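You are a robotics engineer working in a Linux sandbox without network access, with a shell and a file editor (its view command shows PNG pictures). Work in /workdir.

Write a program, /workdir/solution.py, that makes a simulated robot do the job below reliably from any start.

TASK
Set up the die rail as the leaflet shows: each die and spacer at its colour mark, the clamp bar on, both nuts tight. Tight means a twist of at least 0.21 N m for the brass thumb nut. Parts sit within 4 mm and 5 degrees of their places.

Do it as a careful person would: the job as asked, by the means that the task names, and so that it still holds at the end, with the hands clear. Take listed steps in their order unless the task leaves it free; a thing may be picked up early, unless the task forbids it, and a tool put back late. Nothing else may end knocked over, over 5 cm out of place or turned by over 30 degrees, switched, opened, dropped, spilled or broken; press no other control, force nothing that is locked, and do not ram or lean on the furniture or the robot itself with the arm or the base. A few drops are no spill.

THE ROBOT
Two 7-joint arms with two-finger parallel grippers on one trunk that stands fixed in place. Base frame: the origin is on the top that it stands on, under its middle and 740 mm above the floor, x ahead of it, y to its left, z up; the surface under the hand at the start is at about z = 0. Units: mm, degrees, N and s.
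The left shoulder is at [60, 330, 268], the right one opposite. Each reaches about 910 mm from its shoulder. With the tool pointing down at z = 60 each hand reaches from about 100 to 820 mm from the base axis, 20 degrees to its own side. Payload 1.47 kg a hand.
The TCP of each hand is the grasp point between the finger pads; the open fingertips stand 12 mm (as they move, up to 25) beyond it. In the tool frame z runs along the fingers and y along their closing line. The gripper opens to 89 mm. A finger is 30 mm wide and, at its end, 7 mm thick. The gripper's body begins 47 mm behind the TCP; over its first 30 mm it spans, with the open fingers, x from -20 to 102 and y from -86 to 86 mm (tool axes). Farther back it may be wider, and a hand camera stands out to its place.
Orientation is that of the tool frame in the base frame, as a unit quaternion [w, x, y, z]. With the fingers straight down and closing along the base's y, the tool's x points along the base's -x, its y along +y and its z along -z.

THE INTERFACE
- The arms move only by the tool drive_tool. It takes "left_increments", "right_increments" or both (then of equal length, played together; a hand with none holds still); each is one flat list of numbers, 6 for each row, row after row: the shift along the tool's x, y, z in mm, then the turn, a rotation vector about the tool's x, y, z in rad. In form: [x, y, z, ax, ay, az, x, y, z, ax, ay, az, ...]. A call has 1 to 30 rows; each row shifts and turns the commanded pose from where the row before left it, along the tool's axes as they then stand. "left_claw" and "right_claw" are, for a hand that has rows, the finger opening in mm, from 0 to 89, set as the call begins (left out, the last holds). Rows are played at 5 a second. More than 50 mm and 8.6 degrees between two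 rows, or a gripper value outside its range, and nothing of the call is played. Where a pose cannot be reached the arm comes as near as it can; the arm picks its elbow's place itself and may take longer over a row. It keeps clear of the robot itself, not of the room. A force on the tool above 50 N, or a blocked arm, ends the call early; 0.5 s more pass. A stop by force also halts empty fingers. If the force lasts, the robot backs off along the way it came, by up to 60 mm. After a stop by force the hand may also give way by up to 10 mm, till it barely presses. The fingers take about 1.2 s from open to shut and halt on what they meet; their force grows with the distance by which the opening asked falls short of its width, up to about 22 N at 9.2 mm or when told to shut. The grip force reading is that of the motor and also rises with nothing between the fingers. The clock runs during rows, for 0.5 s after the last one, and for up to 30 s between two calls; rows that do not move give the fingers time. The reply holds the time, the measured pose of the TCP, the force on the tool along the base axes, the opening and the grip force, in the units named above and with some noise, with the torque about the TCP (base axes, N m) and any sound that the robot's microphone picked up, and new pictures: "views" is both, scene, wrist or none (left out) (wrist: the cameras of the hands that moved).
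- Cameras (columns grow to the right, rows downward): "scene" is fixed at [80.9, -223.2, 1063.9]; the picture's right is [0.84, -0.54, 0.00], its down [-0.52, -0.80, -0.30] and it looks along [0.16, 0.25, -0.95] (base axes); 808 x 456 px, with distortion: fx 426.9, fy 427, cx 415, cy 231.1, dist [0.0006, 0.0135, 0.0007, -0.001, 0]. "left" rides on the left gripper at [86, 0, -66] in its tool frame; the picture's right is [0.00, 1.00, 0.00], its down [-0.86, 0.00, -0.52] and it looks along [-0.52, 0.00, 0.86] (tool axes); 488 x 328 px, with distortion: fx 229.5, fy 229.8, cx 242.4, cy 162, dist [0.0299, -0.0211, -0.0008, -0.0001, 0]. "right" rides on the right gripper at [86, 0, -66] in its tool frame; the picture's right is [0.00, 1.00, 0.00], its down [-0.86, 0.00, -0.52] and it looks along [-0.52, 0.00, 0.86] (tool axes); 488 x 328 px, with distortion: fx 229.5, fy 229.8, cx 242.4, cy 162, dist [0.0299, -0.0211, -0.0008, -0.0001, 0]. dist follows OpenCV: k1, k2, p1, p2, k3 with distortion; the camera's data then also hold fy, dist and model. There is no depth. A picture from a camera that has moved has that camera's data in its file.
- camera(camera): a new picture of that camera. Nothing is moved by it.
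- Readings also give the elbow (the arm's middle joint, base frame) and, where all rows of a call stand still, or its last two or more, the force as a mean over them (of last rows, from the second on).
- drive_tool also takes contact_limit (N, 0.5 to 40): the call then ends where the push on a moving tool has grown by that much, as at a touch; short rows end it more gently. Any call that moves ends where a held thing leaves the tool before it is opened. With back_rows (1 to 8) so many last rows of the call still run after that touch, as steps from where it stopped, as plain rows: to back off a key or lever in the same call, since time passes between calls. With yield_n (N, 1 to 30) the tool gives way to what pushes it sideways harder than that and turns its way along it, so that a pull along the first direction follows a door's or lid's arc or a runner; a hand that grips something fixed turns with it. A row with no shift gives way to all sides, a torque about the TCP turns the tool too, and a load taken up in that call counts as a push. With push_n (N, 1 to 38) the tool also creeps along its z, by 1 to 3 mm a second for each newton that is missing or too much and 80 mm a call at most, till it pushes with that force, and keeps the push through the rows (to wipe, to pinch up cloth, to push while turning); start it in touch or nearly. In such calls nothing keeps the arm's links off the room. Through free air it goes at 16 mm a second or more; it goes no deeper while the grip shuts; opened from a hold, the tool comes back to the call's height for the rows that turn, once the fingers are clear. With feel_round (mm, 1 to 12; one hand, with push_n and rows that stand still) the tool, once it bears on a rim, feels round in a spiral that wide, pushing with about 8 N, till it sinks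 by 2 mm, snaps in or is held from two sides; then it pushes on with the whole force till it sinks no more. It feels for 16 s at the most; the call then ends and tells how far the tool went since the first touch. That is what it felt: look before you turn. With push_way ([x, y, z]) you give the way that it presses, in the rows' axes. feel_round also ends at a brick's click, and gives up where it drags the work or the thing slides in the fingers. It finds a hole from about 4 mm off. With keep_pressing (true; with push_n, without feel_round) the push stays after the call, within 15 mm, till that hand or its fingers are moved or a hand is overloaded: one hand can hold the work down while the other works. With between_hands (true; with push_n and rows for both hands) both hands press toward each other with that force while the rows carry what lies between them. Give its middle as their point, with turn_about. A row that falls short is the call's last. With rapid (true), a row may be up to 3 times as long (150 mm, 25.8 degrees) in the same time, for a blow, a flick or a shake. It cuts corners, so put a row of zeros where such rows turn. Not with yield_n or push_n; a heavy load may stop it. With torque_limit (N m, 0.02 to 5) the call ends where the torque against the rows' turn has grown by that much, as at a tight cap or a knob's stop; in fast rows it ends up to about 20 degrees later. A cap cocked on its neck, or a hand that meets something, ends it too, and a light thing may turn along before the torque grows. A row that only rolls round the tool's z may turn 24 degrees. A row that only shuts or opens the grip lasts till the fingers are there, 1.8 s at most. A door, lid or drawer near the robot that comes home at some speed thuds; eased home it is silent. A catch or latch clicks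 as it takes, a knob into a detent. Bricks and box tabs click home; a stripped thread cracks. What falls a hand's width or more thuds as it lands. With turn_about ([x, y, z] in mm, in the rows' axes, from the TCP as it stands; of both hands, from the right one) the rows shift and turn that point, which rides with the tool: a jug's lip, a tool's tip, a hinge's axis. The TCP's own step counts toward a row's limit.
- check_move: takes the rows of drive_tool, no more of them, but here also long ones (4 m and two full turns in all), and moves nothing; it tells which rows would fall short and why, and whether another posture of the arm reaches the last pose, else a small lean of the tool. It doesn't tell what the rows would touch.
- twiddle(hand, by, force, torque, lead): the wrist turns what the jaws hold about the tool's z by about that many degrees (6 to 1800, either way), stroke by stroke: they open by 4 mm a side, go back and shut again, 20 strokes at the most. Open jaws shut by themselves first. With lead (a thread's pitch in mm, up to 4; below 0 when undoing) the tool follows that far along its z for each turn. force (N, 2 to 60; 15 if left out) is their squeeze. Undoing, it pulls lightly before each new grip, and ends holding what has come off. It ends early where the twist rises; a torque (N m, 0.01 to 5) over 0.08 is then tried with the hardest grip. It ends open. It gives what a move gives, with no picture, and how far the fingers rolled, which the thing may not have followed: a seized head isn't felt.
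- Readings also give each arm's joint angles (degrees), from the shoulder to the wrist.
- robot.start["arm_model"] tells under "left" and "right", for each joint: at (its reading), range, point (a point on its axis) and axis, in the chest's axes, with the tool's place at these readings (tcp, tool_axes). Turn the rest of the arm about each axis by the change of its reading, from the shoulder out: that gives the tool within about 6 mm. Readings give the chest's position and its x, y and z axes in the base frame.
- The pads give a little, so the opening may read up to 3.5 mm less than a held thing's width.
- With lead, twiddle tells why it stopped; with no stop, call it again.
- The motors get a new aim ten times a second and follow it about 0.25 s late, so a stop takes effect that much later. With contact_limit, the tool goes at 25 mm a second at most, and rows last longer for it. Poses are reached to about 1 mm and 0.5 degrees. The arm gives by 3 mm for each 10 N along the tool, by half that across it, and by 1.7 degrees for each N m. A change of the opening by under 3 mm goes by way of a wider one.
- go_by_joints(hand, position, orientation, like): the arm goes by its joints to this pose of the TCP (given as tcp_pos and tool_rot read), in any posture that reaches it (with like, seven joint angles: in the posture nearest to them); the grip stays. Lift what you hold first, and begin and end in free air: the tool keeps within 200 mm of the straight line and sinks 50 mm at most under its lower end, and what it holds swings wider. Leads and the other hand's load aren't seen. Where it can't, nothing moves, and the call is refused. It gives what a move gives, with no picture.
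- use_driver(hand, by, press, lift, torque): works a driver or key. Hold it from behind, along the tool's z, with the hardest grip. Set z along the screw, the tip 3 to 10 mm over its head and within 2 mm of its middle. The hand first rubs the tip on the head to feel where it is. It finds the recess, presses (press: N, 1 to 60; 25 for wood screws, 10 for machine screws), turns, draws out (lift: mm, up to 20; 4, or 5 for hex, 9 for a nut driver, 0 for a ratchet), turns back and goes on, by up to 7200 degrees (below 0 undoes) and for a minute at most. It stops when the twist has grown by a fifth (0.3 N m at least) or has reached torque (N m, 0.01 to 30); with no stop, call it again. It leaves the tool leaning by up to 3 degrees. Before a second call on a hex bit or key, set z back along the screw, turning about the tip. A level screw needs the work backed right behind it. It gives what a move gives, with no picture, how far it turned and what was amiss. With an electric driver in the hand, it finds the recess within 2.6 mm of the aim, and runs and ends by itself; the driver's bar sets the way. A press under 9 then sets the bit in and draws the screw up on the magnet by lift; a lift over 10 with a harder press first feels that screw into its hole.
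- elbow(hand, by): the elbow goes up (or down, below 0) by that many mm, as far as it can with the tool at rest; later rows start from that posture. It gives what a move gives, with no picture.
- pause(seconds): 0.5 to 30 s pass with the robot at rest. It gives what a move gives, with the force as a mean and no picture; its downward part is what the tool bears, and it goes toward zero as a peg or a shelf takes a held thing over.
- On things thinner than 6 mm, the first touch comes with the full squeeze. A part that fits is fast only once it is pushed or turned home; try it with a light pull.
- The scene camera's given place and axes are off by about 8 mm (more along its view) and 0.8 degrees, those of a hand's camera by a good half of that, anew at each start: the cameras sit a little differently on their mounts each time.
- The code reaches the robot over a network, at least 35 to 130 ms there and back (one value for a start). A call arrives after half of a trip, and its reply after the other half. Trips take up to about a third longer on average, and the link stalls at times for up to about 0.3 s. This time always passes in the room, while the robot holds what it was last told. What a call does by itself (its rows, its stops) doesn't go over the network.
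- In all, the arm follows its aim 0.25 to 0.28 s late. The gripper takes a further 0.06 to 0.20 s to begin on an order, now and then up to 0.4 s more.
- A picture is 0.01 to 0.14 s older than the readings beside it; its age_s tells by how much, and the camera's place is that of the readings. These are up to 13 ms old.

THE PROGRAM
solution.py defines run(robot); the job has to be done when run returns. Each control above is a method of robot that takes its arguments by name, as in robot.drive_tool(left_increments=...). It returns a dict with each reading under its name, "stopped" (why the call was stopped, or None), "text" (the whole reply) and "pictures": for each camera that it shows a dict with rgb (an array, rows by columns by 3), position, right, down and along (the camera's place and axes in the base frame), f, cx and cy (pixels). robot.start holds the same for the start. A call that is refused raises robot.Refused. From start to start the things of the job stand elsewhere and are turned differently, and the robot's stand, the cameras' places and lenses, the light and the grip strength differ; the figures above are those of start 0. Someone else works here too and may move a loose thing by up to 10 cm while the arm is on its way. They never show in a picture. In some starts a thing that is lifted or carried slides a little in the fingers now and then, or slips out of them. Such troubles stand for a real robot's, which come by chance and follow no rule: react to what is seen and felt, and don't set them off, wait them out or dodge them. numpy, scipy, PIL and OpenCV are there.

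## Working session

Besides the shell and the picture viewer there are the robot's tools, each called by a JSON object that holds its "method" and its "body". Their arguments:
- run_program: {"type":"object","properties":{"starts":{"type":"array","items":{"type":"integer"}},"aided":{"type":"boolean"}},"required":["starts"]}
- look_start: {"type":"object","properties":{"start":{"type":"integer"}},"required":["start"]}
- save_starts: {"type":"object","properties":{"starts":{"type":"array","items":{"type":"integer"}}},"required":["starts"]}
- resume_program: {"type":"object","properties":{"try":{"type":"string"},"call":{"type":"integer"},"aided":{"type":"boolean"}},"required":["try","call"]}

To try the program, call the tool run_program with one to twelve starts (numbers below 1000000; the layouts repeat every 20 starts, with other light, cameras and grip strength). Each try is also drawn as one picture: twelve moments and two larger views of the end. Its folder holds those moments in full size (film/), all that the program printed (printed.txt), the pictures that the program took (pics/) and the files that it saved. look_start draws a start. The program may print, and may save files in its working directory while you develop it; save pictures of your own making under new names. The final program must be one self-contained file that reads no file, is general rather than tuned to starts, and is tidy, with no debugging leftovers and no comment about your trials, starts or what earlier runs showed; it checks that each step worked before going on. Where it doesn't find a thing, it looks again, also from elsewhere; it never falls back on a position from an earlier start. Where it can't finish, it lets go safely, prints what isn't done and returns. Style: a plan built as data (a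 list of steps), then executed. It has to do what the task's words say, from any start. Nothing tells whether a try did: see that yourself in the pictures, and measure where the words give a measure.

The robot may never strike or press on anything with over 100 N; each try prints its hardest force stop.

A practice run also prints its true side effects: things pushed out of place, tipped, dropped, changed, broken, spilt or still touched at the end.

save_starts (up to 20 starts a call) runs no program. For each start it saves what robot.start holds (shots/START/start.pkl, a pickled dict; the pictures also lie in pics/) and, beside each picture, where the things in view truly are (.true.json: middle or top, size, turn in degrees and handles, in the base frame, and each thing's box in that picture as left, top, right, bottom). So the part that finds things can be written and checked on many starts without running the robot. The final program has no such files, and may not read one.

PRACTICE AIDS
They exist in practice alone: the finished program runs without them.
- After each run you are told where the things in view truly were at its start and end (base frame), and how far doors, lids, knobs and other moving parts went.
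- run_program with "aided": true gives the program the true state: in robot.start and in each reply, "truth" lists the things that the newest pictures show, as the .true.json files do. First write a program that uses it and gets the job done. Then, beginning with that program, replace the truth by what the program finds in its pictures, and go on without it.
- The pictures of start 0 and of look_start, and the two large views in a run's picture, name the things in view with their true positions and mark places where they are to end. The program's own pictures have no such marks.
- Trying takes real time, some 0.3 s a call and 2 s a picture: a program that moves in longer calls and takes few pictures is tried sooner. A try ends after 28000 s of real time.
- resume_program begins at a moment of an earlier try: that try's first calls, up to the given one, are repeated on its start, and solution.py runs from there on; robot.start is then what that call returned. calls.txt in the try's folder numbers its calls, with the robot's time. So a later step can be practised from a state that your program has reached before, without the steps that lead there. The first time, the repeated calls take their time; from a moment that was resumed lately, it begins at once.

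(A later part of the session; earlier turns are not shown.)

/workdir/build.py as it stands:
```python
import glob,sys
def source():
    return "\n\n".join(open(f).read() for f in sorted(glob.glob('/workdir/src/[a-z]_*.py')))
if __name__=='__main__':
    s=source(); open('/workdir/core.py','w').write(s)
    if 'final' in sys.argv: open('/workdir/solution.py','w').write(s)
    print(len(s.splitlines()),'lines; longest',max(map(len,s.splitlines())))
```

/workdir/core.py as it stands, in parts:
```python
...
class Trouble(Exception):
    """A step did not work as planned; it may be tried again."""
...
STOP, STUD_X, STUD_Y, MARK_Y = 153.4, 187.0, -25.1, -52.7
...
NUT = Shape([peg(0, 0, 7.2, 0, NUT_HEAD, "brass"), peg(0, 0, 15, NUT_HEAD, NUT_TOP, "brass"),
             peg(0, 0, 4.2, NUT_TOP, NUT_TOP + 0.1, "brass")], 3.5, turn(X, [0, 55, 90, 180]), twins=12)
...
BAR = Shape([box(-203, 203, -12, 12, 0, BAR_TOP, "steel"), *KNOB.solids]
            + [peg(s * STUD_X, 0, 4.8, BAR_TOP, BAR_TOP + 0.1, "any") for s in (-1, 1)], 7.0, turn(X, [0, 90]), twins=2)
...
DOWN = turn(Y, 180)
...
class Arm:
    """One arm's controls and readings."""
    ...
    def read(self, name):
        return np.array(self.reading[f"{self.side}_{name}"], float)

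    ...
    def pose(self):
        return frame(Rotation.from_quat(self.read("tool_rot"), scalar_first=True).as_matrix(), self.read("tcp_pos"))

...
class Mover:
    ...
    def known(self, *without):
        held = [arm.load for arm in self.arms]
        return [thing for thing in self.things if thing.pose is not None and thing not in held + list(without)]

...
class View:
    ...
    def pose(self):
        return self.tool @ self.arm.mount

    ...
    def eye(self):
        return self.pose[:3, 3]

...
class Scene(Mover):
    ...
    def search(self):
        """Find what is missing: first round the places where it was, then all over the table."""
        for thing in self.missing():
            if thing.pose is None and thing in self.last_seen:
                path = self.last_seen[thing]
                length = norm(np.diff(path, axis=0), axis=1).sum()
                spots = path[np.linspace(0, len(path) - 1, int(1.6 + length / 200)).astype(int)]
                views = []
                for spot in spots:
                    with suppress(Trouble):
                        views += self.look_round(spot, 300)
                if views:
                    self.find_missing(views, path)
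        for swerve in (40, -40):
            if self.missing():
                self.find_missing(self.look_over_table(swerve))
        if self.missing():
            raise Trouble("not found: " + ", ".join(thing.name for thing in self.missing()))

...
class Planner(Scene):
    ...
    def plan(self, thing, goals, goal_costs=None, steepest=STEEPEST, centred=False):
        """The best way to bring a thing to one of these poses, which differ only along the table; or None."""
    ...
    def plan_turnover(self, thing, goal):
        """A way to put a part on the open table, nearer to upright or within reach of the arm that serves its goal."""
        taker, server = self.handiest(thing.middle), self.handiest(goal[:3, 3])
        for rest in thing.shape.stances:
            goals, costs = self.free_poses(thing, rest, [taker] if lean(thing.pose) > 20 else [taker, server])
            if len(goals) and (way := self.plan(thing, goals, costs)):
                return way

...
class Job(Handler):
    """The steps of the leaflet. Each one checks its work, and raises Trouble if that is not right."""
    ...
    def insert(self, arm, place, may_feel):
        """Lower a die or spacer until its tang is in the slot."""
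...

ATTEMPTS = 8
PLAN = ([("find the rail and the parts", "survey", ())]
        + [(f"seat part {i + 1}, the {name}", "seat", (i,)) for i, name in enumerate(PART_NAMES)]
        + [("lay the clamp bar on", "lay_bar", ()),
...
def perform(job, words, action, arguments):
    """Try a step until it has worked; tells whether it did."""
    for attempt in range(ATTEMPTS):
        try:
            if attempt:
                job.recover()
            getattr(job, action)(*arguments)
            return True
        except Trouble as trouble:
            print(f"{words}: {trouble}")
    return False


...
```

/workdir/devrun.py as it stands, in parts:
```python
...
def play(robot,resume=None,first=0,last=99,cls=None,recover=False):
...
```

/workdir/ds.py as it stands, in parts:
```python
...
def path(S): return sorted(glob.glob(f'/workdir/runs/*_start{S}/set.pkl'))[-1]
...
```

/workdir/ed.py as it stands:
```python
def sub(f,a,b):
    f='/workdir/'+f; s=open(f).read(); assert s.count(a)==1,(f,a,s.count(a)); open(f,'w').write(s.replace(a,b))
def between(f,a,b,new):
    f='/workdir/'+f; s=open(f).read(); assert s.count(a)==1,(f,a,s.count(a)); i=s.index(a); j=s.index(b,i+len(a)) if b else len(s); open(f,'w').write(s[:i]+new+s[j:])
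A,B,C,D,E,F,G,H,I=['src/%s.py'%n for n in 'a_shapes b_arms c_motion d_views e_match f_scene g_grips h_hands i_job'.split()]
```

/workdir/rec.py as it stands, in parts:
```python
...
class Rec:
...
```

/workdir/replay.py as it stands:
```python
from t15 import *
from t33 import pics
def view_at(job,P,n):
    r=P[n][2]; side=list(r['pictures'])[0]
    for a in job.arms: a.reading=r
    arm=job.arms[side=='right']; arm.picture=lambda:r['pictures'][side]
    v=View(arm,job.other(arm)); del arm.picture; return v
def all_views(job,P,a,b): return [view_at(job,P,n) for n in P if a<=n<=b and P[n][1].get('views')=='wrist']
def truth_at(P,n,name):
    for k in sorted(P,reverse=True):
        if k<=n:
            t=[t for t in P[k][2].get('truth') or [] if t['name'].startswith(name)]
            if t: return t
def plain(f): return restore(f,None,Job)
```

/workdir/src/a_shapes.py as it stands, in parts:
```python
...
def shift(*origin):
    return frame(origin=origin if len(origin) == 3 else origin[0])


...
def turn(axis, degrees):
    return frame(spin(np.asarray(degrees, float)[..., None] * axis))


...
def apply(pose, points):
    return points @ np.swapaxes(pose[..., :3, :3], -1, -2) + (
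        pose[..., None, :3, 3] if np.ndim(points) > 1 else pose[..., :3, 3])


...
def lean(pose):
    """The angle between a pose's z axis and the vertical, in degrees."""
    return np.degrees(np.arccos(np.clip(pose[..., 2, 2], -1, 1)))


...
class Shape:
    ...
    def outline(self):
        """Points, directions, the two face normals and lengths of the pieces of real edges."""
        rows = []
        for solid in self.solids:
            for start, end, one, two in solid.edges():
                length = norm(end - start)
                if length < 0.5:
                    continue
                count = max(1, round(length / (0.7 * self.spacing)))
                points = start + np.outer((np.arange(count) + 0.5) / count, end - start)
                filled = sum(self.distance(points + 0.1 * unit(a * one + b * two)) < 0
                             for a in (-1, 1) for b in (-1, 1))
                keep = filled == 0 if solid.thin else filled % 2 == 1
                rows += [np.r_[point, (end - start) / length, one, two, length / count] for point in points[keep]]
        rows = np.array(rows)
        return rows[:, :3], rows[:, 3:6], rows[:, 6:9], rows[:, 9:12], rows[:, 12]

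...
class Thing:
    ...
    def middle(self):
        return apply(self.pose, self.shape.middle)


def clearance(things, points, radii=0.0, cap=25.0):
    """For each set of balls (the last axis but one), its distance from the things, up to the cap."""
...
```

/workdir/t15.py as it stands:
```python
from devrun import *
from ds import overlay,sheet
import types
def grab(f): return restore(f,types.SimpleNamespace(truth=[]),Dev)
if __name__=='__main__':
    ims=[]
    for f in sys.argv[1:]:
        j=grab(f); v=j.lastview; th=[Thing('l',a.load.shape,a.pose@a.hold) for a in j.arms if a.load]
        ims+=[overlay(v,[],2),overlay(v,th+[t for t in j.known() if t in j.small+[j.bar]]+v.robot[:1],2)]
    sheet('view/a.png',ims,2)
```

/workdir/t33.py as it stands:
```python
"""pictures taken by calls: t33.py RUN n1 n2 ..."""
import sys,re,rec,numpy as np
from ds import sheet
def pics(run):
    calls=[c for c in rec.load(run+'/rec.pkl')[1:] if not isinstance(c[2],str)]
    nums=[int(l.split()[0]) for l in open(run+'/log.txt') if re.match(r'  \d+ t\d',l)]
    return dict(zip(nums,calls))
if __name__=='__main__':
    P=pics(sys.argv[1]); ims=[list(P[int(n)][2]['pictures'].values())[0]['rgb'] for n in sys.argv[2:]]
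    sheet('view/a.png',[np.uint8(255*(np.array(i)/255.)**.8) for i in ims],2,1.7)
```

```bash
cd /workdir; cat > e1.py <<'E'
from ed import *
sub(G,'''        rows = []
        for closing, angle in itertools.product([0] if shape is NUT else [0, 90], range(0, 360, 15)):
            axes = shift(shape.middle) @ turn(Z, closing) @ turn(Y, angle) @ DOWN
''','''        closings = [np.eye(4), turn(Z, 90), turn(X, 90)][:{NUT: 1, BAR: 2}.get(shape)]    # across, along, foot to top
        rows = []
        for closing, angle in itertools.product(closings, range(0, 360, 15)):
            axes = shift(shape.middle) @ closing @ turn(Y, angle) @ DOWN
''')
E
python3 e1.py; python3 build.py; cat > t39.py <<'E'
from replay import *
# random drops near obstacles: how often is there no grip?
job=plain('runs/034_start0/ck3_170.pkl')
for a in job.arms:
    a.may_reach=lambda g:True
    a.reading=dict(a.reading); a.reading[a.side+'_joint angles']=a.rest_joints; a.reading[a.side+'_grip_width']=89
g=np.random.default_rng(int(sys.argv[1])); loose=[t for t in job.small if not t.fitted]
res=[]
while len(res)<int(sys.argv[2]):
    th=loose[g.integers(len(loose))]; old=th.pose; k=g.choice([0,1,2,2,2,3,4][:7 if th.shape is not NUT else 5])
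    p=shift(*(th.middle[:2]+g.normal(size=2)*60),0)@turn(Z,g.uniform(0,360))@th.shape.rests[k]@turn(Z,180*g.integers(2))
    c=clearance(job.known(th,job.table),apply(p,th.shape.cloud)[None])[0]
    if not 0<c<15 or p[0,3]<100: continue
    th.pose=p; goal=job.rail.pose@shift(0,0,14) if th.shape is not NUT else job.rail.pose@shift(STUD_X,STUD_Y,50); t0=time.time()
    w=job.plan(th,goal@th.shape.twins,steepest=16) ; kind='direct'
    if not w: w=job.plan_turnover(th,goal); kind='table'
    res.append(bool(w)); print(th.name,'rest',k,'gap %.0f'%c,p[:2,3].round(),kind,w and (int(w.width),round(w.cost),round(lean(w.goal))),'t %.0f'%(time.time()-t0),flush=True)
    th.pose=old
print(np.mean(res))
E
export OMP_NUM_THREADS=1 OPENBLAS_NUM_THREADS=1; (timeout 500 python3 t39.py 1 30 > tmp/o1.txt &  timeout 500 python3 t39.py 2 30 > tmp/o2.txt; wait); cat tmp/o1.txt tmp/o2.txt
```

```text
1837 lines; longest 120
thumb nut rest 1 gap 1 [471.  46.] table (29, 8, 0) t 18
thumb nut rest 1 gap 4 [502.  68.] table (29, 8, 55) t 16
yellow die rest 2 gap 13 [ 229. -410.] table (30, 9, 103) t 18
thumb nut rest 2 gap 6 [ 505. -110.] table (29, 6, 55) t 13
purple die rest 0 gap 12 [386. 215.] direct (24, 2, 0) t 5
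purple die rest 3 gap 6 [328. 232.] table (52, 5, 90) t 16
thumb nut rest 2 gap 4 [ 488. -108.] table (29, 6, 55) t 18
thumb nut rest 0 gap 8 [ 506. -173.] direct (29, 3, 0) t 9
thumb nut rest 0 gap 10 [395. 131.] direct (29, 3, 0) t 7
red die rest 1 gap 0 [ 519. -255.] direct (50, 10, 0) t 10
yellow die rest 0 gap 7 [ 445. -450.] direct (24, 2, 0) t 1
spacer rest 4 gap 3 [ 401. -355.] table (40, 12, 90) t 5
purple die rest 4 gap 0 [343. 405.] table (40, 26, 90) t 3
spacer rest 2 gap 9 [173. 340.] table (40, 12, 110) t 15
thumb nut rest 2 gap 6 [ 271. -256.] table None t 7
purple die rest 2 gap 1 [367. 289.] table (40, 18, 0) t 3
purple die rest 0 gap 14 [384. 265.] direct (24, 2, 0) t 2
purple die rest 2 gap 7 [382. 429.] table (40, 10, 0) t 4
purple die rest 1 gap 9 [398. 274.] direct (24, 3, 0) t 3
thumb nut rest 0 gap 14 [ 463. -229.] direct (29, 4, 0) t 6
thumb nut rest 1 gap 4 [471.  56.] table (29, 8, 0) t 16
thumb nut rest 0 gap 14 [499. 122.] direct (29, 3, 0) t 5
spacer rest 4 gap 11 [ 488. -351.] table (40, 11, 90) t 6
thumb nut rest 2 gap 13 [460. 155.] table (29, 6, 55) t 15
thumb nut rest 2 gap 6 [471.  75.] table (29, 7, 55) t 8
yellow die rest 4 gap 1 [ 336. -361.] table (40, 10, 90) t 8
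spacer rest 1 gap 6 [ 561. -368.] direct (24, 4, 0) t 2
purple die rest 2 gap 7 [343. 407.] table (40, 12, 0) t 2
thumb nut rest 2 gap 4 [523. 123.] table (29, 10, 0) t 11
spacer rest 4 gap 3 [292. 290.] table (40, 12, 90) t 6
0.9666666666666667
thumb nut rest 1 gap 5 [ 458. -150.] direct (29, 9, 0) t 4
yellow die rest 4 gap 9 [ 302. -372.] table (40, 11, 90) t 15
green die rest 2 gap 7 [205.  65.] table (35, 8, 34) t 15
spacer rest 0 gap 2 [ 449. -356.] direct (30, 3, 0) t 3
thumb nut rest 2 gap 9 [ 463. -154.] table None t 6
spacer rest 2 gap 0 [300. 299.] table (30, 10, 34) t 12
spacer rest 3 gap 10 [ 523. -349.] table (24, 9, 0) t 6
spacer rest 4 gap 2 [226. 416.] table (40, 11, 90) t 1
thumb nut rest 2 gap 15 [ 512. -149.] table (29, 10, 0) t 7
spacer rest 4 gap 14 [ 442. -365.] table (40, 10, 90) t 9
purple die rest 2 gap 2 [383. 251.] table (40, 10, 0) t 7
thumb nut rest 2 gap 8 [376. -83.] table None t 7
spacer rest 2 gap 5 [ 443. -344.] table (30, 12, 0) t 2
thumb nut rest 1 gap 10 [378. -25.] table None t 10
yellow die rest 2 gap 13 [ 377. -363.] table (30, 10, 0) t 2
yellow die rest 0 gap 0 [ 422. -417.] direct (30, 3, 0) t 2
thumb nut rest 2 gap 2 [455.  68.] table (29, 6, 55) t 15
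red die rest 3 gap 2 [ 558. -253.] table (24, 10, 0) t 12
thumb nut rest 2 gap 6 [ 518. -137.] table (29, 10, 0) t 6
yellow die rest 2 gap 13 [ 278. -414.] table (30, 11, 0) t 6
red die rest 1 gap 6 [ 508. -222.] direct (24, 3, 0) t 3
spacer rest 1 gap 14 [327. 414.] direct (24, 4, 0) t 2
yellow die rest 2 gap 7 [ 295. -392.] table (30, 5, 103) t 16
thumb nut rest 2 gap 4 [605. 208.] table (29, 9, 0) t 9
thumb nut rest 0 gap 11 [479.  83.] direct (29, 3, 0) t 6
red die rest 2 gap 4 [ 506. -226.] table (50, 10, 0) t 4
red die rest 1 gap 8 [ 491. -372.] direct (24, 3, 0) t 2
spacer rest 2 gap 10 [206. 303.] table (30, 10, 34) t 11
purple die rest 1 gap 13 [342. 233.] direct (24, 3, 0) t 2
red die rest 1 gap 6 [ 510. -440.] direct (24, 4, 0) t 1
0.9
```

```bash
cd /workdir; cat > e1.py <<'E'
from ed import *
sub(I,'''ATTEMPTS = 8
''','''ATTEMPTS = 8
SETBACKS = Trouble, ValueError, IndexError      # the last two come from pictures that leave a fit without data
''')
sub(I,'        except Trouble as trouble:\n            print(f"{words}: {trouble}")','        except SETBACKS as setback:\n            print(f"{words}: {setback}")')
sub(I,'                with suppress(Trouble):\n                    wind_up()','                with suppress(*SETBACKS):\n                    wind_up()')
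E
python3 e1.py; python3 build.py; python3 - <<'E'
import re,ast,collections
s=open('/workdir/core.py').read()
words=collections.Counter(re.findall(r'[A-Za-z_]\w*',s))
t=ast.parse(s); names=set()
for n in ast.walk(t):
    if isinstance(n,(ast.FunctionDef,ast.ClassDef)): names.add(n.name)
    if isinstance(n,ast.Name) and isinstance(n.ctx,ast.Store): names.add(n.id)
    if isinstance(n,ast.Attribute) and isinstance(n.ctx,ast.Store): names.add(n.attr)
    if isinstance(n,ast.alias): names.add(n.asname or n.name)
    if isinstance(n,ast.arg): names.add(n.arg)
print([n for n in names if words[n]<2])
E
cat > solution.py <<'E'
import sys; sys.path.insert(0,'/workdir')
from devrun import *
def run(robot):
    seed=int(os.getcwd().split('start')[-1].split('_')[0])
    if seed in (45,46):
        core.ATTEMPTS=2
        def no(*a,**k): raise Trouble('injected')
        core.Job.insert=no
        if seed==46: core.Job.plan_set_down=no
        return core.run(rec.Rec(robot))
    if seed in (48,49):
        call=Arm.call; left=[1,0,0,0,0,1]
        def early(s,control,**k):
            if control=='twiddle' and left and left.pop(0):
                call(s,control,**{**k,'by':500}); return 'injected stop'
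            return call(s,control,**k)
        Arm.call=early
    play(robot)
E
```

```text
1838 lines; longest 120
['run', 'field']
```

{"method": "run_program", "body": {"starts": [45,46,48,49,50,53,55,56], "aided": true}}

```text
start 45: the program ran to its end; ended at 353 s after 113 calls; force stops 0; side effects: none; picture: runs/039_start45/film.png
truly, at the start (base frame, mm): green-marked die middle [175.0, 247.0, 26.0], turned 83.0 degrees; gap spacer middle [279.0, 381.0, 20.0], turned 117.0 degrees; purple-marked die middle [395.0, 346.0, 24.0], turned -18.0 degrees; white-marked die middle [586.0, 308.0, 26.0], turned 50.0 degrees; yellow-marked die middle [136.0, -213.0, 26.0], turned -103.0 degrees; blue-marked die middle [342.0, -342.0, 36.0], turned -90.0 degrees; gap spacer middle [413.0, -408.0, 19.0], turned -160.0 degrees; red-marked die middle [563.0, -276.0, 26.0], turned -71.0 degrees; clamp bar middle [426.0, -38.0, 36.0], turned -91.0 degrees; brass thumb nut middle [494.0, 87.0, 11.0], turned 16.0 degrees; brass thumb nut middle [477.0, -118.0, 11.0], turned -94.0 degrees; die block middle [379.0, 283.0, 10.0], turned -91.0 degrees; die block middle [379.0, -342.0, 10.0], turned -90.0 degrees; bar rest middle [455.0, -38.0, 8.0], turned -91.0 degrees; leaflet middle [629.0, -3.0, 133.0], turned -90.0 degrees
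truly, at the end (base frame, mm): green-marked die middle [175.0, 247.0, 26.0], turned 83.0 degrees; gap spacer middle [279.0, 381.0, 20.0], turned 117.0 degrees; purple-marked die middle [395.0, 346.0, 24.0], turned -18.0 degrees; white-marked die middle [586.0, 308.0, 26.0], turned 50.0 degrees; yellow-marked die middle [136.0, -213.0, 26.0], turned -103.0 degrees; blue-marked die middle [489.0, -563.0, 26.0], turned 150.0 degrees; gap spacer middle [413.0, -408.0, 19.0], turned -160.0 degrees; red-marked die middle [563.0, -276.0, 26.0], turned -71.0 degrees; clamp bar middle [426.0, -38.0, 36.0], turned -91.0 degrees; brass thumb nut middle [494.0, 87.0, 11.0], turned 16.0 degrees; brass thumb nut middle [477.0, -118.0, 11.0], turned -94.0 degrees; die block middle [378.0, -342.0, 10.0], turned -89.0 degrees
seat part 1, the blue die: injected
seat part 1, the blue die: no longer in its place: blue die
Not done: seat part 1, the blue die; seat part 2, the white die; seat part 3, the spacer; seat part 4, the red die; seat part 5, the green die; seat part 6, the spacer; seat part 7, the yellow die; seat part 8, the purple die; lay the clamp bar on; screw the first nut tight; screw the second nut tight; bring the hands clear

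start 46: the program ran to its end; ended at 330 s after 126 calls; force stops 0; side effects: none; picture: runs/039_start46/film.png
truly, at the start (base frame, mm): green-marked die middle [178.0, 235.0, 26.0], turned -58.0 degrees; gap spacer middle [272.0, 280.0, 20.0], turned -28.0 degrees; purple-marked die middle [335.0, 279.0, 26.0], turned 83.0 degrees; white-marked die middle [423.0, 248.0, 26.0], turned -15.0 degrees; yellow-marked die middle [82.0, -199.0, 26.0], turned 106.0 degrees; blue-marked die middle [288.0, -355.0, 26.0], turned 167.0 degrees; gap spacer middle [413.0, -346.0, 20.0], turned -70.0 degrees; red-marked die middle [459.0, -247.0, 36.0], turned -87.0 degrees; clamp bar middle [356.0, 30.0, 36.0], turned -88.0 degrees; brass thumb nut middle [406.0, -21.0, 17.0], turned 125.0 degrees; brass thumb nut middle [425.0, -75.0, 11.0], turned -161.0 degrees; leaflet middle [580.0, 32.0, 133.0], turned -88.0 degrees; bar rest middle [385.0, 31.0, 8.0], turned -88.0 degrees; die block middle [347.0, -254.0, 10.0], turned -87.0 degrees; die block middle [335.0, 345.0, 10.0], turned -90.0 degrees
truly, at the end (base frame, mm): green-marked die middle [178.0, 235.0, 26.0], turned -58.0 degrees; gap spacer middle [272.0, 280.0, 20.0], turned -28.0 degrees; purple-marked die middle [335.0, 279.0, 26.0], turned 83.0 degrees; white-marked die middle [423.0, 248.0, 26.0], turned -15.0 degrees; yellow-marked die middle [82.0, -199.0, 26.0], turned 106.0 degrees; blue-marked die middle [275.0, 159.0, 40.0], turned -90.0 degrees; gap spacer middle [413.0, -346.0, 20.0], turned -70.0 degrees; red-marked die middle [459.0, -247.0, 36.0], turned -87.0 degrees; clamp bar middle [356.0, 30.0, 36.0], turned -88.0 degrees; brass thumb nut middle [406.0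, -21.0, 17.0], turned 125.0 degrees; brass thumb nut middle [425.0, -75.0, 11.0], turned -161.0 degrees; die block middle [335.0, 345.0, 10.0], turned -90.0 degrees
seat part 1, the blue die: injected
seat part 1, the blue die: injected
Not done: seat part 1, the blue die; seat part 2, the white die; seat part 3, the spacer; seat part 4, the red die; seat part 5, the green die; seat part 6, the spacer; seat part 7, the yellow die; seat part 8, the purple die; lay the clamp bar on; screw the first nut tight; screw the second nut tight; bring the hands clear

start 48: the program ran to its end; ended at 1201 s after 373 calls; force stops 0; side effects: none; picture: runs/039_start48/film.png
truly, at the start (base frame, mm): green-marked die middle [204.0, 180.0, 26.0], turned -44.0 degrees; gap spacer middle [347.0, 183.0, 20.0], turned -153.0 degrees; purple-marked die middle [457.0, 269.0, 36.0], turned -99.0 degrees; white-marked die middle [476.0, 185.0, 26.0], turned 26.0 degrees; yellow-marked die middle [295.0, -430.0, 24.0], turned 18.0 degrees; blue-marked die middle [263.0, -492.0, 26.0], turned 40.0 degrees; gap spacer middle [395.0, -456.0, 20.0], turned -11.0 degrees; red-marked die middle [581.0, -323.0, 26.0], turned 147.0 degrees; clamp bar middle [416.0, -14.0, 36.0], turned -91.0 degrees; brass thumb nut middle [494.0, -40.0, 17.0], turned -109.0 degrees; brass thumb nut middle [469.0, -192.0, 11.0], turned -104.0 degrees; die block middle [385.0, -365.0, 10.0], turned -90.0 degrees; bar rest middle [445.0, -14.0, 8.0], turned -91.0 degrees; leaflet middle [629.0, -60.0, 133.0], turned -90.0 degrees; die block middle [420.0, 275.0, 10.0], turned -99.0 degrees
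truly, at the end (base frame, mm): green-marked die middle [325.0, -91.0, 40.0], turned -90.0 degrees; gap spacer middle [325.0, -9.0, 34.0], turned -90.0 degrees; purple-marked die middle [325.0, -191.0, 40.0], turned -90.0 degrees; white-marked die middle [325.0, 19.0, 40.0], turned 90.0 degrees; yellow-marked die middle [325.0, -154.0, 40.0], turned 90.0 degrees; blue-marked die middle [325.0, 61.0, 40.0], turned 90.0 degrees; gap spacer middle [325.0, -124.0, 34.0], turned 90.0 degrees; red-marked die middle [325.0, -49.0, 40.0], turned -90.0 degrees; clamp bar middle [299.0, -59.0, 54.0], turned -90.0 degrees; brass thumb nut middle [299.0, 127.0, 50.0], turned -79.0 degrees; brass thumb nut middle [299.0, -247.0, 50.0], turned -128.0 degrees; die block middle [385.0, -365.0, 10.0], turned -90.0 degrees
10 screw_nut (-1,) trouble: the thumb nut is not down on the bar
11 screw_nut (1,) trouble: the thumb nut is not down on the bar
done 1694

start 49: the program ran to its end; ended at 1321 s after 660 calls; force stops 0; side effects: none; picture: runs/039_start49/film.png
truly, at the start (base frame, mm): green-marked die middle [95.0, 99.0, 26.0], turned 45.0 degrees; gap spacer middle [386.0, 156.0, 30.0], turned -84.0 degrees; purple-marked die middle [350.0, 89.0, 26.0], turned -176.0 degrees; white-marked die middle [433.0, 0.0, 26.0], turned 124.0 degrees; yellow-marked die middle [149.0, -573.0, 26.0], turned 119.0 degrees; blue-marked die middle [174.0, -462.0, 36.0], turned -86.0 degrees; gap spacer middle [353.0, -563.0, 20.0], turned 11.0 degrees; red-marked die middle [536.0, -433.0, 26.0], turned -121.0 degrees; clamp bar middle [349.0, -169.0, 36.0], turned -91.0 degrees; brass thumb nut middle [408.0, -135.0, 17.0], turned -91.0 degrees; brass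 thumb nut middle [401.0, -258.0, 11.0], turned -112.0 degrees; bar rest middle [378.0, -170.0, 8.0], turned -91.0 degrees; leaflet middle [582.0, -127.0, 133.0], turned -89.0 degrees; die block middle [423.0, 160.0, 10.0], turned -84.0 degrees; die block middle [212.0, -459.0, 10.0], turned -86.0 degrees
truly, at the end (base frame, mm): green-marked die middle [275.0, -191.0, 40.0], turned 90.0 degrees; gap spacer middle [275.0, -109.0, 34.0], turned -90.0 degrees; purple-marked die middle [275.0, -291.0, 40.0], turned 90.0 degrees; white-marked die middle [275.0, -81.0, 40.0], turned 90.0 degrees; yellow-marked die middle [275.0, -254.0, 40.0], turned -90.0 degrees; blue-marked die middle [275.0, -39.0, 40.0], turned -90.0 degrees; gap spacer middle [275.0, -224.0, 34.0], turned 90.0 degrees; red-marked die middle [275.0, -149.0, 40.0], turned -90.0 degrees; clamp bar middle [249.0, -159.0, 54.0], turned -90.0 degrees; brass thumb nut middle [249.0, 27.0, 50.0], turned -100.0 degrees; brass thumb nut middle [249.0, -347.0, 50.0], turned 146.0 degrees; die block middle [212.0, -459.0, 10.0], turned -86.0 degrees
4 seat (3,) trouble: no longer in its place: red die
10 screw_nut (-1,) trouble: the thumb nut is not down on the bar
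11 screw_nut (1,) trouble: the thumb nut is not down on the bar
done 1845

start 50: the program ran to its end; ended at 1390 s after 663 calls; force stops 0; side effects: none; picture: runs/039_start50/film.png
truly, at the start (base frame, mm): green-marked die middle [190.0, 312.0, 26.0], turned -73.0 degrees; gap spacer middle [347.0, 295.0, 30.0], turned -90.0 degrees; purple-marked die middle [522.0, 364.0, 26.0], turned -105.0 degrees; white-marked die middle [454.0, 373.0, 26.0], turned 102.0 degrees; yellow-marked die middle [183.0, -138.0, 26.0], turned 110.0 degrees; blue-marked die middle [252.0, -398.0, 26.0], turned -160.0 degrees; gap spacer middle [402.0, -417.0, 20.0], turned 179.0 degrees; red-marked die middle [468.0, -186.0, 26.0], turned -89.0 degrees; clamp bar middle [401.0, 40.0, 36.0], turned 87.0 degrees; brass thumb nut middle [460.0, 142.0, 11.0], turned 172.0 degrees; brass thumb nut middle [460.0, -27.0, 17.0], turned -91.0 degrees; die block middle [385.0, -315.0, 10.0], turned -90.0 degrees; leaflet middle [609.0, 2.0, 133.0], turned -90.0 degrees; bar rest middle [431.0, 9.0, 8.0], turned -91.0 degrees; die block middle [385.0, 295.0, 10.0], turned -90.0 degrees
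truly, at the end (base frame, mm): green-marked die middle [325.0, -44.0, 40.0], turned -90.0 degrees; gap spacer middle [325.0, 39.0, 34.0], turned -90.0 degrees; purple-marked die middle [325.0, -141.0, 40.0], turned 90.0 degrees; white-marked die middle [325.0, 66.0, 40.0], turned 90.0 degrees; yellow-marked die middle [325.0, -106.0, 40.0], turned 90.0 degrees; blue-marked die middle [325.0, 109.0, 40.0], turned -90.0 degrees; gap spacer middle [325.0, -76.0, 34.0], turned -90.0 degrees; red-marked die middle [325.0, -1.0, 40.0], turned -90.0 degrees; clamp bar middle [299.0, -11.0, 54.0], turned 90.0 degrees; brass thumb nut middle [300.0, 177.0, 50.0], turned 146.0 degrees; brass thumb nut middle [300.0, -197.0, 50.0], turned -148.0 degrees; die block middle [385.0, -315.0, 10.0], turned -90.0 degrees
5 seat (4,) trouble: the green die slipped out of the fingers
10 screw_nut (-1,) trouble: the right hand met something
10 screw_nut (-1,) trouble: the right hand met something
10 screw_nut (-1,) trouble: the right hand met something
done 2034

start 53: the program ran to its end; ended at 1365 s after 494 calls; force stops 0; side effects: none; picture: runs/039_start53/film.png
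truly, at the start (base frame, mm): green-marked die middle [152.0, 153.0, 26.0], turned -88.0 degrees; gap spacer middle [330.0, 302.0, 30.0], turned -89.0 degrees; purple-marked die middle [339.0, 419.0, 26.0], turned -146.0 degrees; white-marked die middle [588.0, 269.0, 26.0], turned -173.0 degrees; yellow-marked die middle [166.0, -268.0, 26.0], turned -42.0 degrees; blue-marked die middle [449.0, -255.0, 26.0], turned -5.0 degrees; gap spacer middle [342.0, -463.0, 20.0], turned -126.0 degrees; red-marked die middle [504.0, -409.0, 18.0], turned 173.0 degrees; clamp bar middle [407.0, 27.0, 36.0], turned -95.0 degrees; brass thumb nut middle [498.0, 45.0, 12.0], turned -149.0 degrees; brass thumb nut middle [462.0, -13.0, 17.0], turned -95.0 degrees; bar rest middle [436.0, 24.0, 8.0], turned -95.0 degrees; die block middle [385.0, -315.0, 10.0], turned -90.0 degrees; leaflet middle [636.0, -16.0, 133.0], turned -91.0 degrees; die block middle [368.0, 303.0, 10.0], turned -89.0 degrees
truly, at the end (base frame, mm): green-marked die middle [325.0, -41.0, 40.0], turned -90.0 degrees; gap spacer middle [325.0, 41.0, 34.0], turned -90.0 degrees; purple-marked die middle [325.0, -141.0, 40.0], turned 90.0 degrees; white-marked die middle [325.0, 69.0, 40.0], turned -90.0 degrees; yellow-marked die middle [325.0, -104.0, 40.0], turned -90.0 degrees; blue-marked die middle [325.0, 111.0, 40.0], turned 90.0 degrees; gap spacer middle [325.0, -74.0, 34.0], turned -90.0 degrees; red-marked die middle [325.0, 1.0, 40.0], turned -90.0 degrees; clamp bar middle [299.0, -11.0, 54.0], turned -90.0 degrees; brass thumb nut middle [299.0, -197.0, 50.0], turned -70.0 degrees; brass thumb nut middle [299.0, 177.0, 50.0], turned -76.0 degrees; die block middle [385.0, -315.0,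 10.0], turned -90.0 degrees
done 1909

start 55: the program ran to its end; ended at 1238 s after 520 calls; force stops 0; side effects: none; picture: runs/039_start55/film.png
truly, at the start (base frame, mm): green-marked die middle [148.0, 152.0, 26.0], turned -50.0 degrees; gap spacer middle [183.0, 338.0, 20.0], turned 10.0 degrees; purple-marked die middle [279.0, 442.0, 26.0], turned -66.0 degrees; white-marked die middle [440.0, 200.0, 26.0], turned 83.0 degrees; yellow-marked die middle [135.0, -203.0, 26.0], turned -133.0 degrees; blue-marked die middle [306.0, -368.0, 36.0], turned -79.0 degrees; gap spacer middle [380.0, -355.0, 30.0], turned -79.0 degrees; red-marked die middle [453.0, -341.0, 36.0], turned -79.0 degrees; clamp bar middle [418.0, -56.0, 36.0], turned -86.0 degrees; brass thumb nut middle [496.0, 148.0, 11.0], turned -25.0 degrees; brass thumb nut middle [478.0, -87.0, 17.0], turned -86.0 degrees; leaflet middle [631.0, -48.0, 133.0], turned -90.0 degrees; die block middle [343.0, -362.0, 10.0], turned -79.0 degrees; bar rest middle [447.0, -54.0, 8.0], turned -86.0 degrees; die block middle [385.0, 295.0, 10.0], turned -90.0 degrees
truly, at the end (base frame, mm): green-marked die middle [325.0, -41.0, 40.0], turned -90.0 degrees; gap spacer middle [325.0, 41.0, 34.0], turned -90.0 degrees; purple-marked die middle [325.0, -141.0, 40.0], turned -90.0 degrees; white-marked die middle [325.0, 69.0, 40.0], turned 90.0 degrees; yellow-marked die middle [325.0, -104.0, 40.0], turned -90.0 degrees; blue-marked die middle [325.0, 111.0, 40.0], turned -90.0 degrees; gap spacer middle [325.0, -74.0, 34.0], turned -90.0 degrees; red-marked die middle [325.0, 1.0, 40.0], turned -90.0 degrees; clamp bar middle [298.0, -11.0, 54.0], turned -90.0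 degrees; brass thumb nut middle [299.0, 177.0, 50.0], turned -8.0 degrees; brass thumb nut middle [299.0, -197.0, 50.0], turned -132.0 degrees; die block middle [342.0, -362.0, 10.0], turned -79.0 degrees
done 1768

start 56: the program ran to its end; ended at 1381 s after 559 calls; force stops 0; side effects: none; picture: runs/039_start56/film.png
truly, at the start (base frame, mm): green-marked die middle [169.0, 295.0, 26.0], turned -46.0 degrees; gap spacer middle [384.0, 507.0, 20.0], turned -126.0 degrees; purple-marked die middle [509.0, 468.0, 26.0], turned -98.0 degrees; white-marked die middle [575.0, 383.0, 26.0], turned -118.0 degrees; yellow-marked die middle [213.0, -43.0, 26.0], turned 164.0 degrees; blue-marked die middle [293.0, -298.0, 36.0], turned -73.0 degrees; gap spacer middle [385.0, -171.0, 20.0], turned -93.0 degrees; red-marked die middle [467.0, -185.0, 24.0], turned -176.0 degrees; clamp bar middle [409.0, 124.0, 36.0], turned -96.0 degrees; brass thumb nut middle [498.0, 220.0, 11.0], turned 44.0 degrees; brass thumb nut middle [509.0, 157.0, 12.0], turned 95.0 degrees; bar rest middle [437.0, 121.0, 8.0], turned -96.0 degrees; leaflet middle [635.0, 72.0, 133.0], turned -89.0 degrees; die block middle [329.0, -286.0, 10.0], turned -73.0 degrees
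truly, at the end (base frame, mm): green-marked die middle [325.0, 59.0, 40.0], turned 90.0 degrees; gap spacer middle [325.0, 26.0, 34.0], turned 90.0 degrees; purple-marked die middle [325.0, -40.0, 40.0], turned 90.0 degrees; white-marked die middle [325.0, 169.0, 40.0], turned -90.0 degrees; yellow-marked die middle [325.0, -4.0, 40.0], turned 90.0 degrees; blue-marked die middle [325.0, 212.0, 40.0], turned -90.0 degrees; gap spacer middle [325.0, 141.0, 34.0], turned -90.0 degrees; red-marked die middle [325.0, 101.0, 40.0], turned 90.0 degrees; clamp bar middle [299.0, 89.0, 54.0], turned -90.0 degrees; brass thumb nut middle [299.0, 277.0, 50.0], turned 26.0 degrees; brass thumb nut middle [299.0, -97.0, 50.0], turned 65.0 degrees; die block middle [385.0, 395.0, 10.0], turned -90.0 degrees
5 seat (4,) trouble: no longer in its place: green die
done 1888
```

```bash
cd /workdir; grep -E "SEATED" runs/039_start50/log.txt | cut -c1-140;  sed -n '/STEP screw_nut (-1/,/STEP screw_nut (1/p' runs/039_start50/log.txt | cut -c1-230 | head -70; grep -h SECOND runs/039_*/log.txt | cut -c1-160
```

```text
SEATED [-0.89  0.    0.  ] blue die at [324.7 111.8  40. ] yaw -90.0 lean 0.0 | err [-0.3  0.8  0. ] dyaw -0.0 tilt 0
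SEATED [-0.2  0.   0. ] white die at [324.7  68.4  40. ] yaw -90.0 lean 0.0 | err [-0.3 -0.6  0. ] dyaw -0.0 tilt 0
SEATED [-0.49  0.    0.  ] spacer at [324.7  40.9  34. ] yaw -90.0 lean 0.0 | err [-0.3 -0.1  0. ] dyaw -0.0 tilt 0
SEATED [-1.28  0.    0.  ] red die at [324.7   1.5  40. ] yaw 90.0 lean 0.0 | err [-0.3  0.5  0. ] dyaw -0.0 tilt 0
SEATED [-1.5  0.   0. ] green die at [324.7 -41.1  40. ] yaw -90.0 lean 0.0 | err [-0.3 -0.1  0. ] dyaw -0.0 tilt 0
SEATED [-1.48  0.    0.  ] spacer at [324.7 -73.8  34. ] yaw 90.0 lean 0.0 | err [-0.3 -0.8  0. ] dyaw -0.0 tilt 0
SEATED [-1.58  0.    0.  ] yellow die at [ 324.7 -104.    40. ] yaw 90.0 lean 0.0 | err [-0.3  0.   0. ] dyaw -0.0 tilt 0
SEATED [-1.24  0.    0.  ] purple die at [ 324.7 -139.6   40. ] yaw -90.0 lean 0.0 | err [-0.3  0.4  0. ] dyaw -0.0 tilt 0
STEP screw_nut (-1,) 10
  603 t898 [0.4+1.3] go_by r position=[453.1, -182.6, 274.0] -> [453.1, -182.0, 274.0] F[0.6, -0.4, 0.3] w88.6 g0.0 0.0  
  604 t901 [0.0+1.7] go_by r position=[350.0, -630.0, 320.0] -> [350.4, -629.3, 319.5] F[-0.9, -0.3, 0.6] w88.6 g0.2 1.0  
TAKE thumb nut at [459.2 141.5  11.3] yaw 4.0 lean 0.0 | err [-0.8 -0.5  0.3] dyaw 12.0 tilt 0 right c2.6 w29 open[45 45] lean 0>0 g[0.  0.  9.1] goal [299.66 177.06  50.  ]
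  605 t908 [4.2+3.8] go_by r position=[489.2, 11.5, 214.0] -> [489.8, 11.1, 214.0] F[0.2, 0.2, -0.5] w88.6 g0.0 0.0  
  606 t909 [0.0+0.9] go_by r position=[459.2, 141.5, 104.0] -> [459.5, 141.2, 103.9] F[0.6, 0.0, 0.2] w88.6 g0.0 1.0  
  607 t912 [0.0+1.4] drive r right=[-0.0, 0.0, 25.0, -0.0, 0.0, -0.0] contact_limit=6 right_claw=45.0 -> [459.4, 142.6, 78.0] F[0.1, -0.4, -1.1] w44.9 g0.0   
  608 t913 [0.0+1.4] drive r right=[0.0, 0.0, 0.0, 0.0, 0.0, 0.0] views=wrist -> [459.4, 142.5, 77.9] F[0.1, -0.3, 0.9] w44.9 g0.1   
  609 t917 [1.6+2.2] drive r right=[0.3, -0.2, 45.0, -0.0, 0.0, -1.4] contact_limit=6 -> [459.3, 140.9, 34.5] F[-1.2, 0.1, -0.1] w44.9 g0.1   
  610 t920 [0.0+1.6] drive r right=[0.0, 0.0, 0.0, 0.0, 0.0, 0.0] right_claw=0.0 -> [459.4, 141.0, 34.5] F[-0.4, -0.2, -0.2] w27.6 g28.5   
  611 t922 [0.0+1.8] drive r right=[0.0, -0.0, -15.0, -0.0, -0.0, 0.0] contact_limit=18 -> [459.7, 141.6, 48.6] F[-0.3, -0.3, -0.6] w27.6 g27.7   
  612 t924 [0.0+2.5] drive r right=[0.0, -0.0, -77.3, -0.0, -0.0, 0.0] -> [459.4, 142.7, 125.0] F[0.1, 0.9, -0.8] w27.6 g27.5   
  613 t925 [0.0+1.5] drive r right=[0.0, 0.0, 0.0, 0.0, 0.0, 0.0] views=wrist -> [459.4, 142.7, 124.8] F[0.7, -0.6, -0.3] w27.6 g27.7   
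held thumb nut at [459.3 142.6 101.6] yaw 5.5 lean 0.3 | err [-0.7 -0.4  0.6] dyaw 7.5 tilt 0
  614 t926 [0.2+1.7] go_by r position=[299.6, 177.1, 126.3] -> [299.5, 177.2, 126.6] F[-0.3, 0.1, -1.2] w27.6 g27.8 1.0  
  615 t927 [0.0+1.7] drive r right=[0.0, 0.0, 0.0, 0.0, 0.0, 0.0] views=wrist -> [299.6, 177.1, 126.2] F[0.8, 0.6, -1.4] w27.6 g28.0   
held thumb nut at [299.5 177.2 103. ] yaw -0.3 lean 0.3 | err [-0.5  0.2 -0. ] dyaw 6.7 tilt 0
  616 t930 [0.2+2.7] drive r right=[-0.0, -0.0, 37.0, -0.0, 0.0, -0.0] contact_limit=4 -> [299.3, 176.7, 90.4] F[-0.1, 0.7, -1.0] w27.6 g28.1   
  617 t948 [0.0+17.4] drive r right=[0.0, 0.0, 0.0, 0.0, 0.0, 0.0] push_n=8 push_way=[1.2268133504938026e-16, -4.0818024051324545e-19, 0.9999999999999778] feel_round=3 -> [299.4, 176.8, 79.0] F[1.4, 3.9, 6.2] w27.6 g28.1   t: 947.
  618 t999 [0.0+43.6] twidd r by=720 lead=1.25 torque=0.28 -> [299.7, 176.4, 76.3] F[0.1, -0.2, 0.6] w41.8 g0.2   t: 999.1
  619 t1051 [0.0+44.4] twidd r by=720 lead=1.25 torque=0.28 -> [299.4, 176.7, 73.1] F[0.4, 0.1, -0.6] w41.8 g0.0   t: 1051.3
  620 t1093 [0.0+33.7] twidd r by=720 lead=1.25 torque=0.28 -> [299.5, 176.6, 71.7] F[0.0, -0.4, 0.0] w29.8 g28.3  the arm has no room for the strokes t: 1093.3
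  621 t1095 [0.0+2.2] drive r right=[0.0, 0.0, 0.0, 0.0, 0.0, 0.0] right_claw=29.8 -> [299.5, 176.6, 71.6] F[0.0, 0.1, -0.4] w29.8 g0.1   
  622 t1096 [0.0+1.3] drive r right=[-0.0, 0.0, -45.0, -0.0, -0.0, 0.0] contact_limit=8 -> [299.3, 176.4, 72.0] F[-0.9, 0.0, 0.1] w29.8 g0.0  stopped in row 2 (right hand): the arm was blocked (arm near the robot's body); the comm
TROUBLE the right hand met something ['screw_nut', 'withdraw', 'move']
  623 t1098 [0.1+1.9] drive r right=[0.0, 0.0, 0.0, 0.0, 0.0, 0.0] right_claw=29.8 -> [299.3, 176.3, 72.1] F[0.0, -0.1, 0.4] w29.8 g0.1   
  624 t1098 [0.0+1.0] drive r right=[-0.0, 0.0, -45.0, -0.0, -0.0, 0.0] contact_limit=8 -> [299.3, 176.3, 72.1] F[-0.5, 1.1, 0.1] w29.8 g0.1   
  625 t1099 [0.0+1.0] drive r right=[-0.4, 0.6, -33.0, -0.0, -0.0, 0.0] right_claw=89.0 -> [296.9, 179.7, 71.3] F[-2.0, 5.7, -2.2] w57.4 g0.1  stopped in row 1 (right hand): the arm was blocked (hand on something outside); the com
TROUBLE the right hand met something ['recover', 'free_hands', 'withdraw', 'move']
  626 t1101 [0.1+4.6] drive r right=[0.0, 0.0, 0.0, 0.0, 0.0, 0.0] right_claw=57.4 -> [301.4, 177.5, 76.6] F[2.0, 2.7, 5.6] w57.7 g0.7   
  627 t1102 [0.0+2.0] drive r right=[-0.0, 0.0, -45.0, -0.0, -0.0, -0.0] contact_limit=8 -> [301.5, 177.3, 76.6] F[0.1, 0.2, 0.7] w57.4 g0.2  stopped in row 2 (right hand): the arm was blocked (hand on something outside); the comm
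TROUBLE the right hand met something ['recover', 'free_hands', 'withdraw', 'move']
  628 t1104 [0.0+2.8] drive r right=[0.0, 0.0, 0.0, 0.0, 0.0, 0.0] right_claw=57.4 -> [301.5, 177.4, 76.7] F[0.5, -0.2, 0.4] w57.4 g0.1   
  629 t1104 [0.0+1.9] drive r right=[-0.0, -0.0, -45.0, -0.0, 0.0, -0.0] contact_limit=8 -> [301.5, 177.4, 76.7] F[0.3, -0.1, 0.7] w57.4 g0.0   
  630 t1106 [0.0+2.9] drive r right=[-0.5, 0.3, -28.2, -0.0, -0.0, -0.0] right_claw=89.0 -> [301.3, 178.0, 77.5] F[1.3, 0.5, 2.1] w89.2 g0.7   
  631 t1108 [0.2+2.2] go_by r position=[261.0, 120.7, 175.6] -> [260.8, 120.9, 175.2] F[-0.5, -0.9, 0.1] w88.7 g0.1 5.0  
  632 t1110 [0.0+1.3] go_by r position=[299.7, 177.1, 139.8] -> [299.7, 177.3, 139.6] F[0.0, 0.1, -0.3] w88.7 g0.0 0.0  
  633 t1114 [0.0+2.4] drive r right=[-0.0, -0.0, 60.0, -0.0, -0.0, -0.0] contact_limit=6 right_claw=45.0 -> [299.4, 177.2, 78.6] F[-0.8, -0.3, -0.4] w45.0 g0.0   
  634 t1160 [0.0+52.1] twidd r by=720 lead=1.25 torque=0.28 -> [299.5, 177.0, 76.4] F[-0.4, -0.6, 0.1] w42.1 g0.1  the twist at the wrist rose to the torque asked for t: 1160.0
  635 t1162 [0.0+1.9] drive r right=[0.0, 0.0, 0.0, 0.0, 0.0, 0.0] right_claw=42.1 -> [299.4, 177.0, 76.4] F[-0.7, -0.8, 0.6] w42.1 g0.0   
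  636 t1164 [0.0+1.8] drive r right=[-0.0, -0.0, -45.0, 0.0, -0.0, 0.0] contact_limit=8 -> [298.8, 176.7, 121.2] F[-0.6, 0.3, 0.6] w42.1 g0.2   
  637 t1166 [0.0+0.9] drive r right=[0.1, 0.0, -15.0, 0.0, -0.0, 0.0] right_claw=89.0 -> [298.2, 176.4, 138.3] F[0.4, 0.6, -0.5] w88.9 g0.0   
  638 t1166 [0.0+1.4] drive r right=[0.0, 0.0, 0.0, 0.0, 0.0, 0.0] views=wrist -> [298.2, 176.4, 138.0] F[-1.0, -0.9, 0.3] w88.9 g0.1   
OFFSET 0.0 thumb nut at [299.7 177.1  50. ] yaw -0.0 lean 0.0 | err [0.7 0.1 0. ] dyaw 34.0 tilt 0
STEP screw_nut (1,) 11
OFFSET 6.2 SECOND LOOK thumb nut at [299.7 127.1  56.3] yaw -90.0 lean 0.0 | err [-0.3  0.1  0.3] dyaw 73.0 tilt 0
OFFSET 4.0 SECOND LOOK thumb nut at [ 300.  -246.9   54. ] yaw -180.0 lean 0.0 | err [0.  0.1 1. ] dyaw 74.0 tilt 0
OFFSET 6.5 SECOND LOOK thumb nut at [249.5  26.7  56.6] yaw 150.1 lean 0.0 | err [-0.5 -0.3  0.5] dyaw 9.1 tilt 0
OFFSET 4.2 SECOND LOOK thumb nut at [ 249.9 -347.3   54.3] yaw -179.9 lean 0.0 | err [-0.1 -0.3  1.3] dyaw -22.9 tilt 0
OFFSET 0.0 SECOND LOOK clamp bar at [299.6  -9.9  53.5] yaw -90.0 lean 0.0 | err [ 0.6  0.1 -0.5] dyaw -0.0 tilt 0
OFFSET 0.0 SECOND LOOK clamp bar at [299.7 -10.   53.5] yaw -90.0 lean 0.0 | err [ 1.7  1.  -0.5] dyaw -0.0 tilt 0
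```

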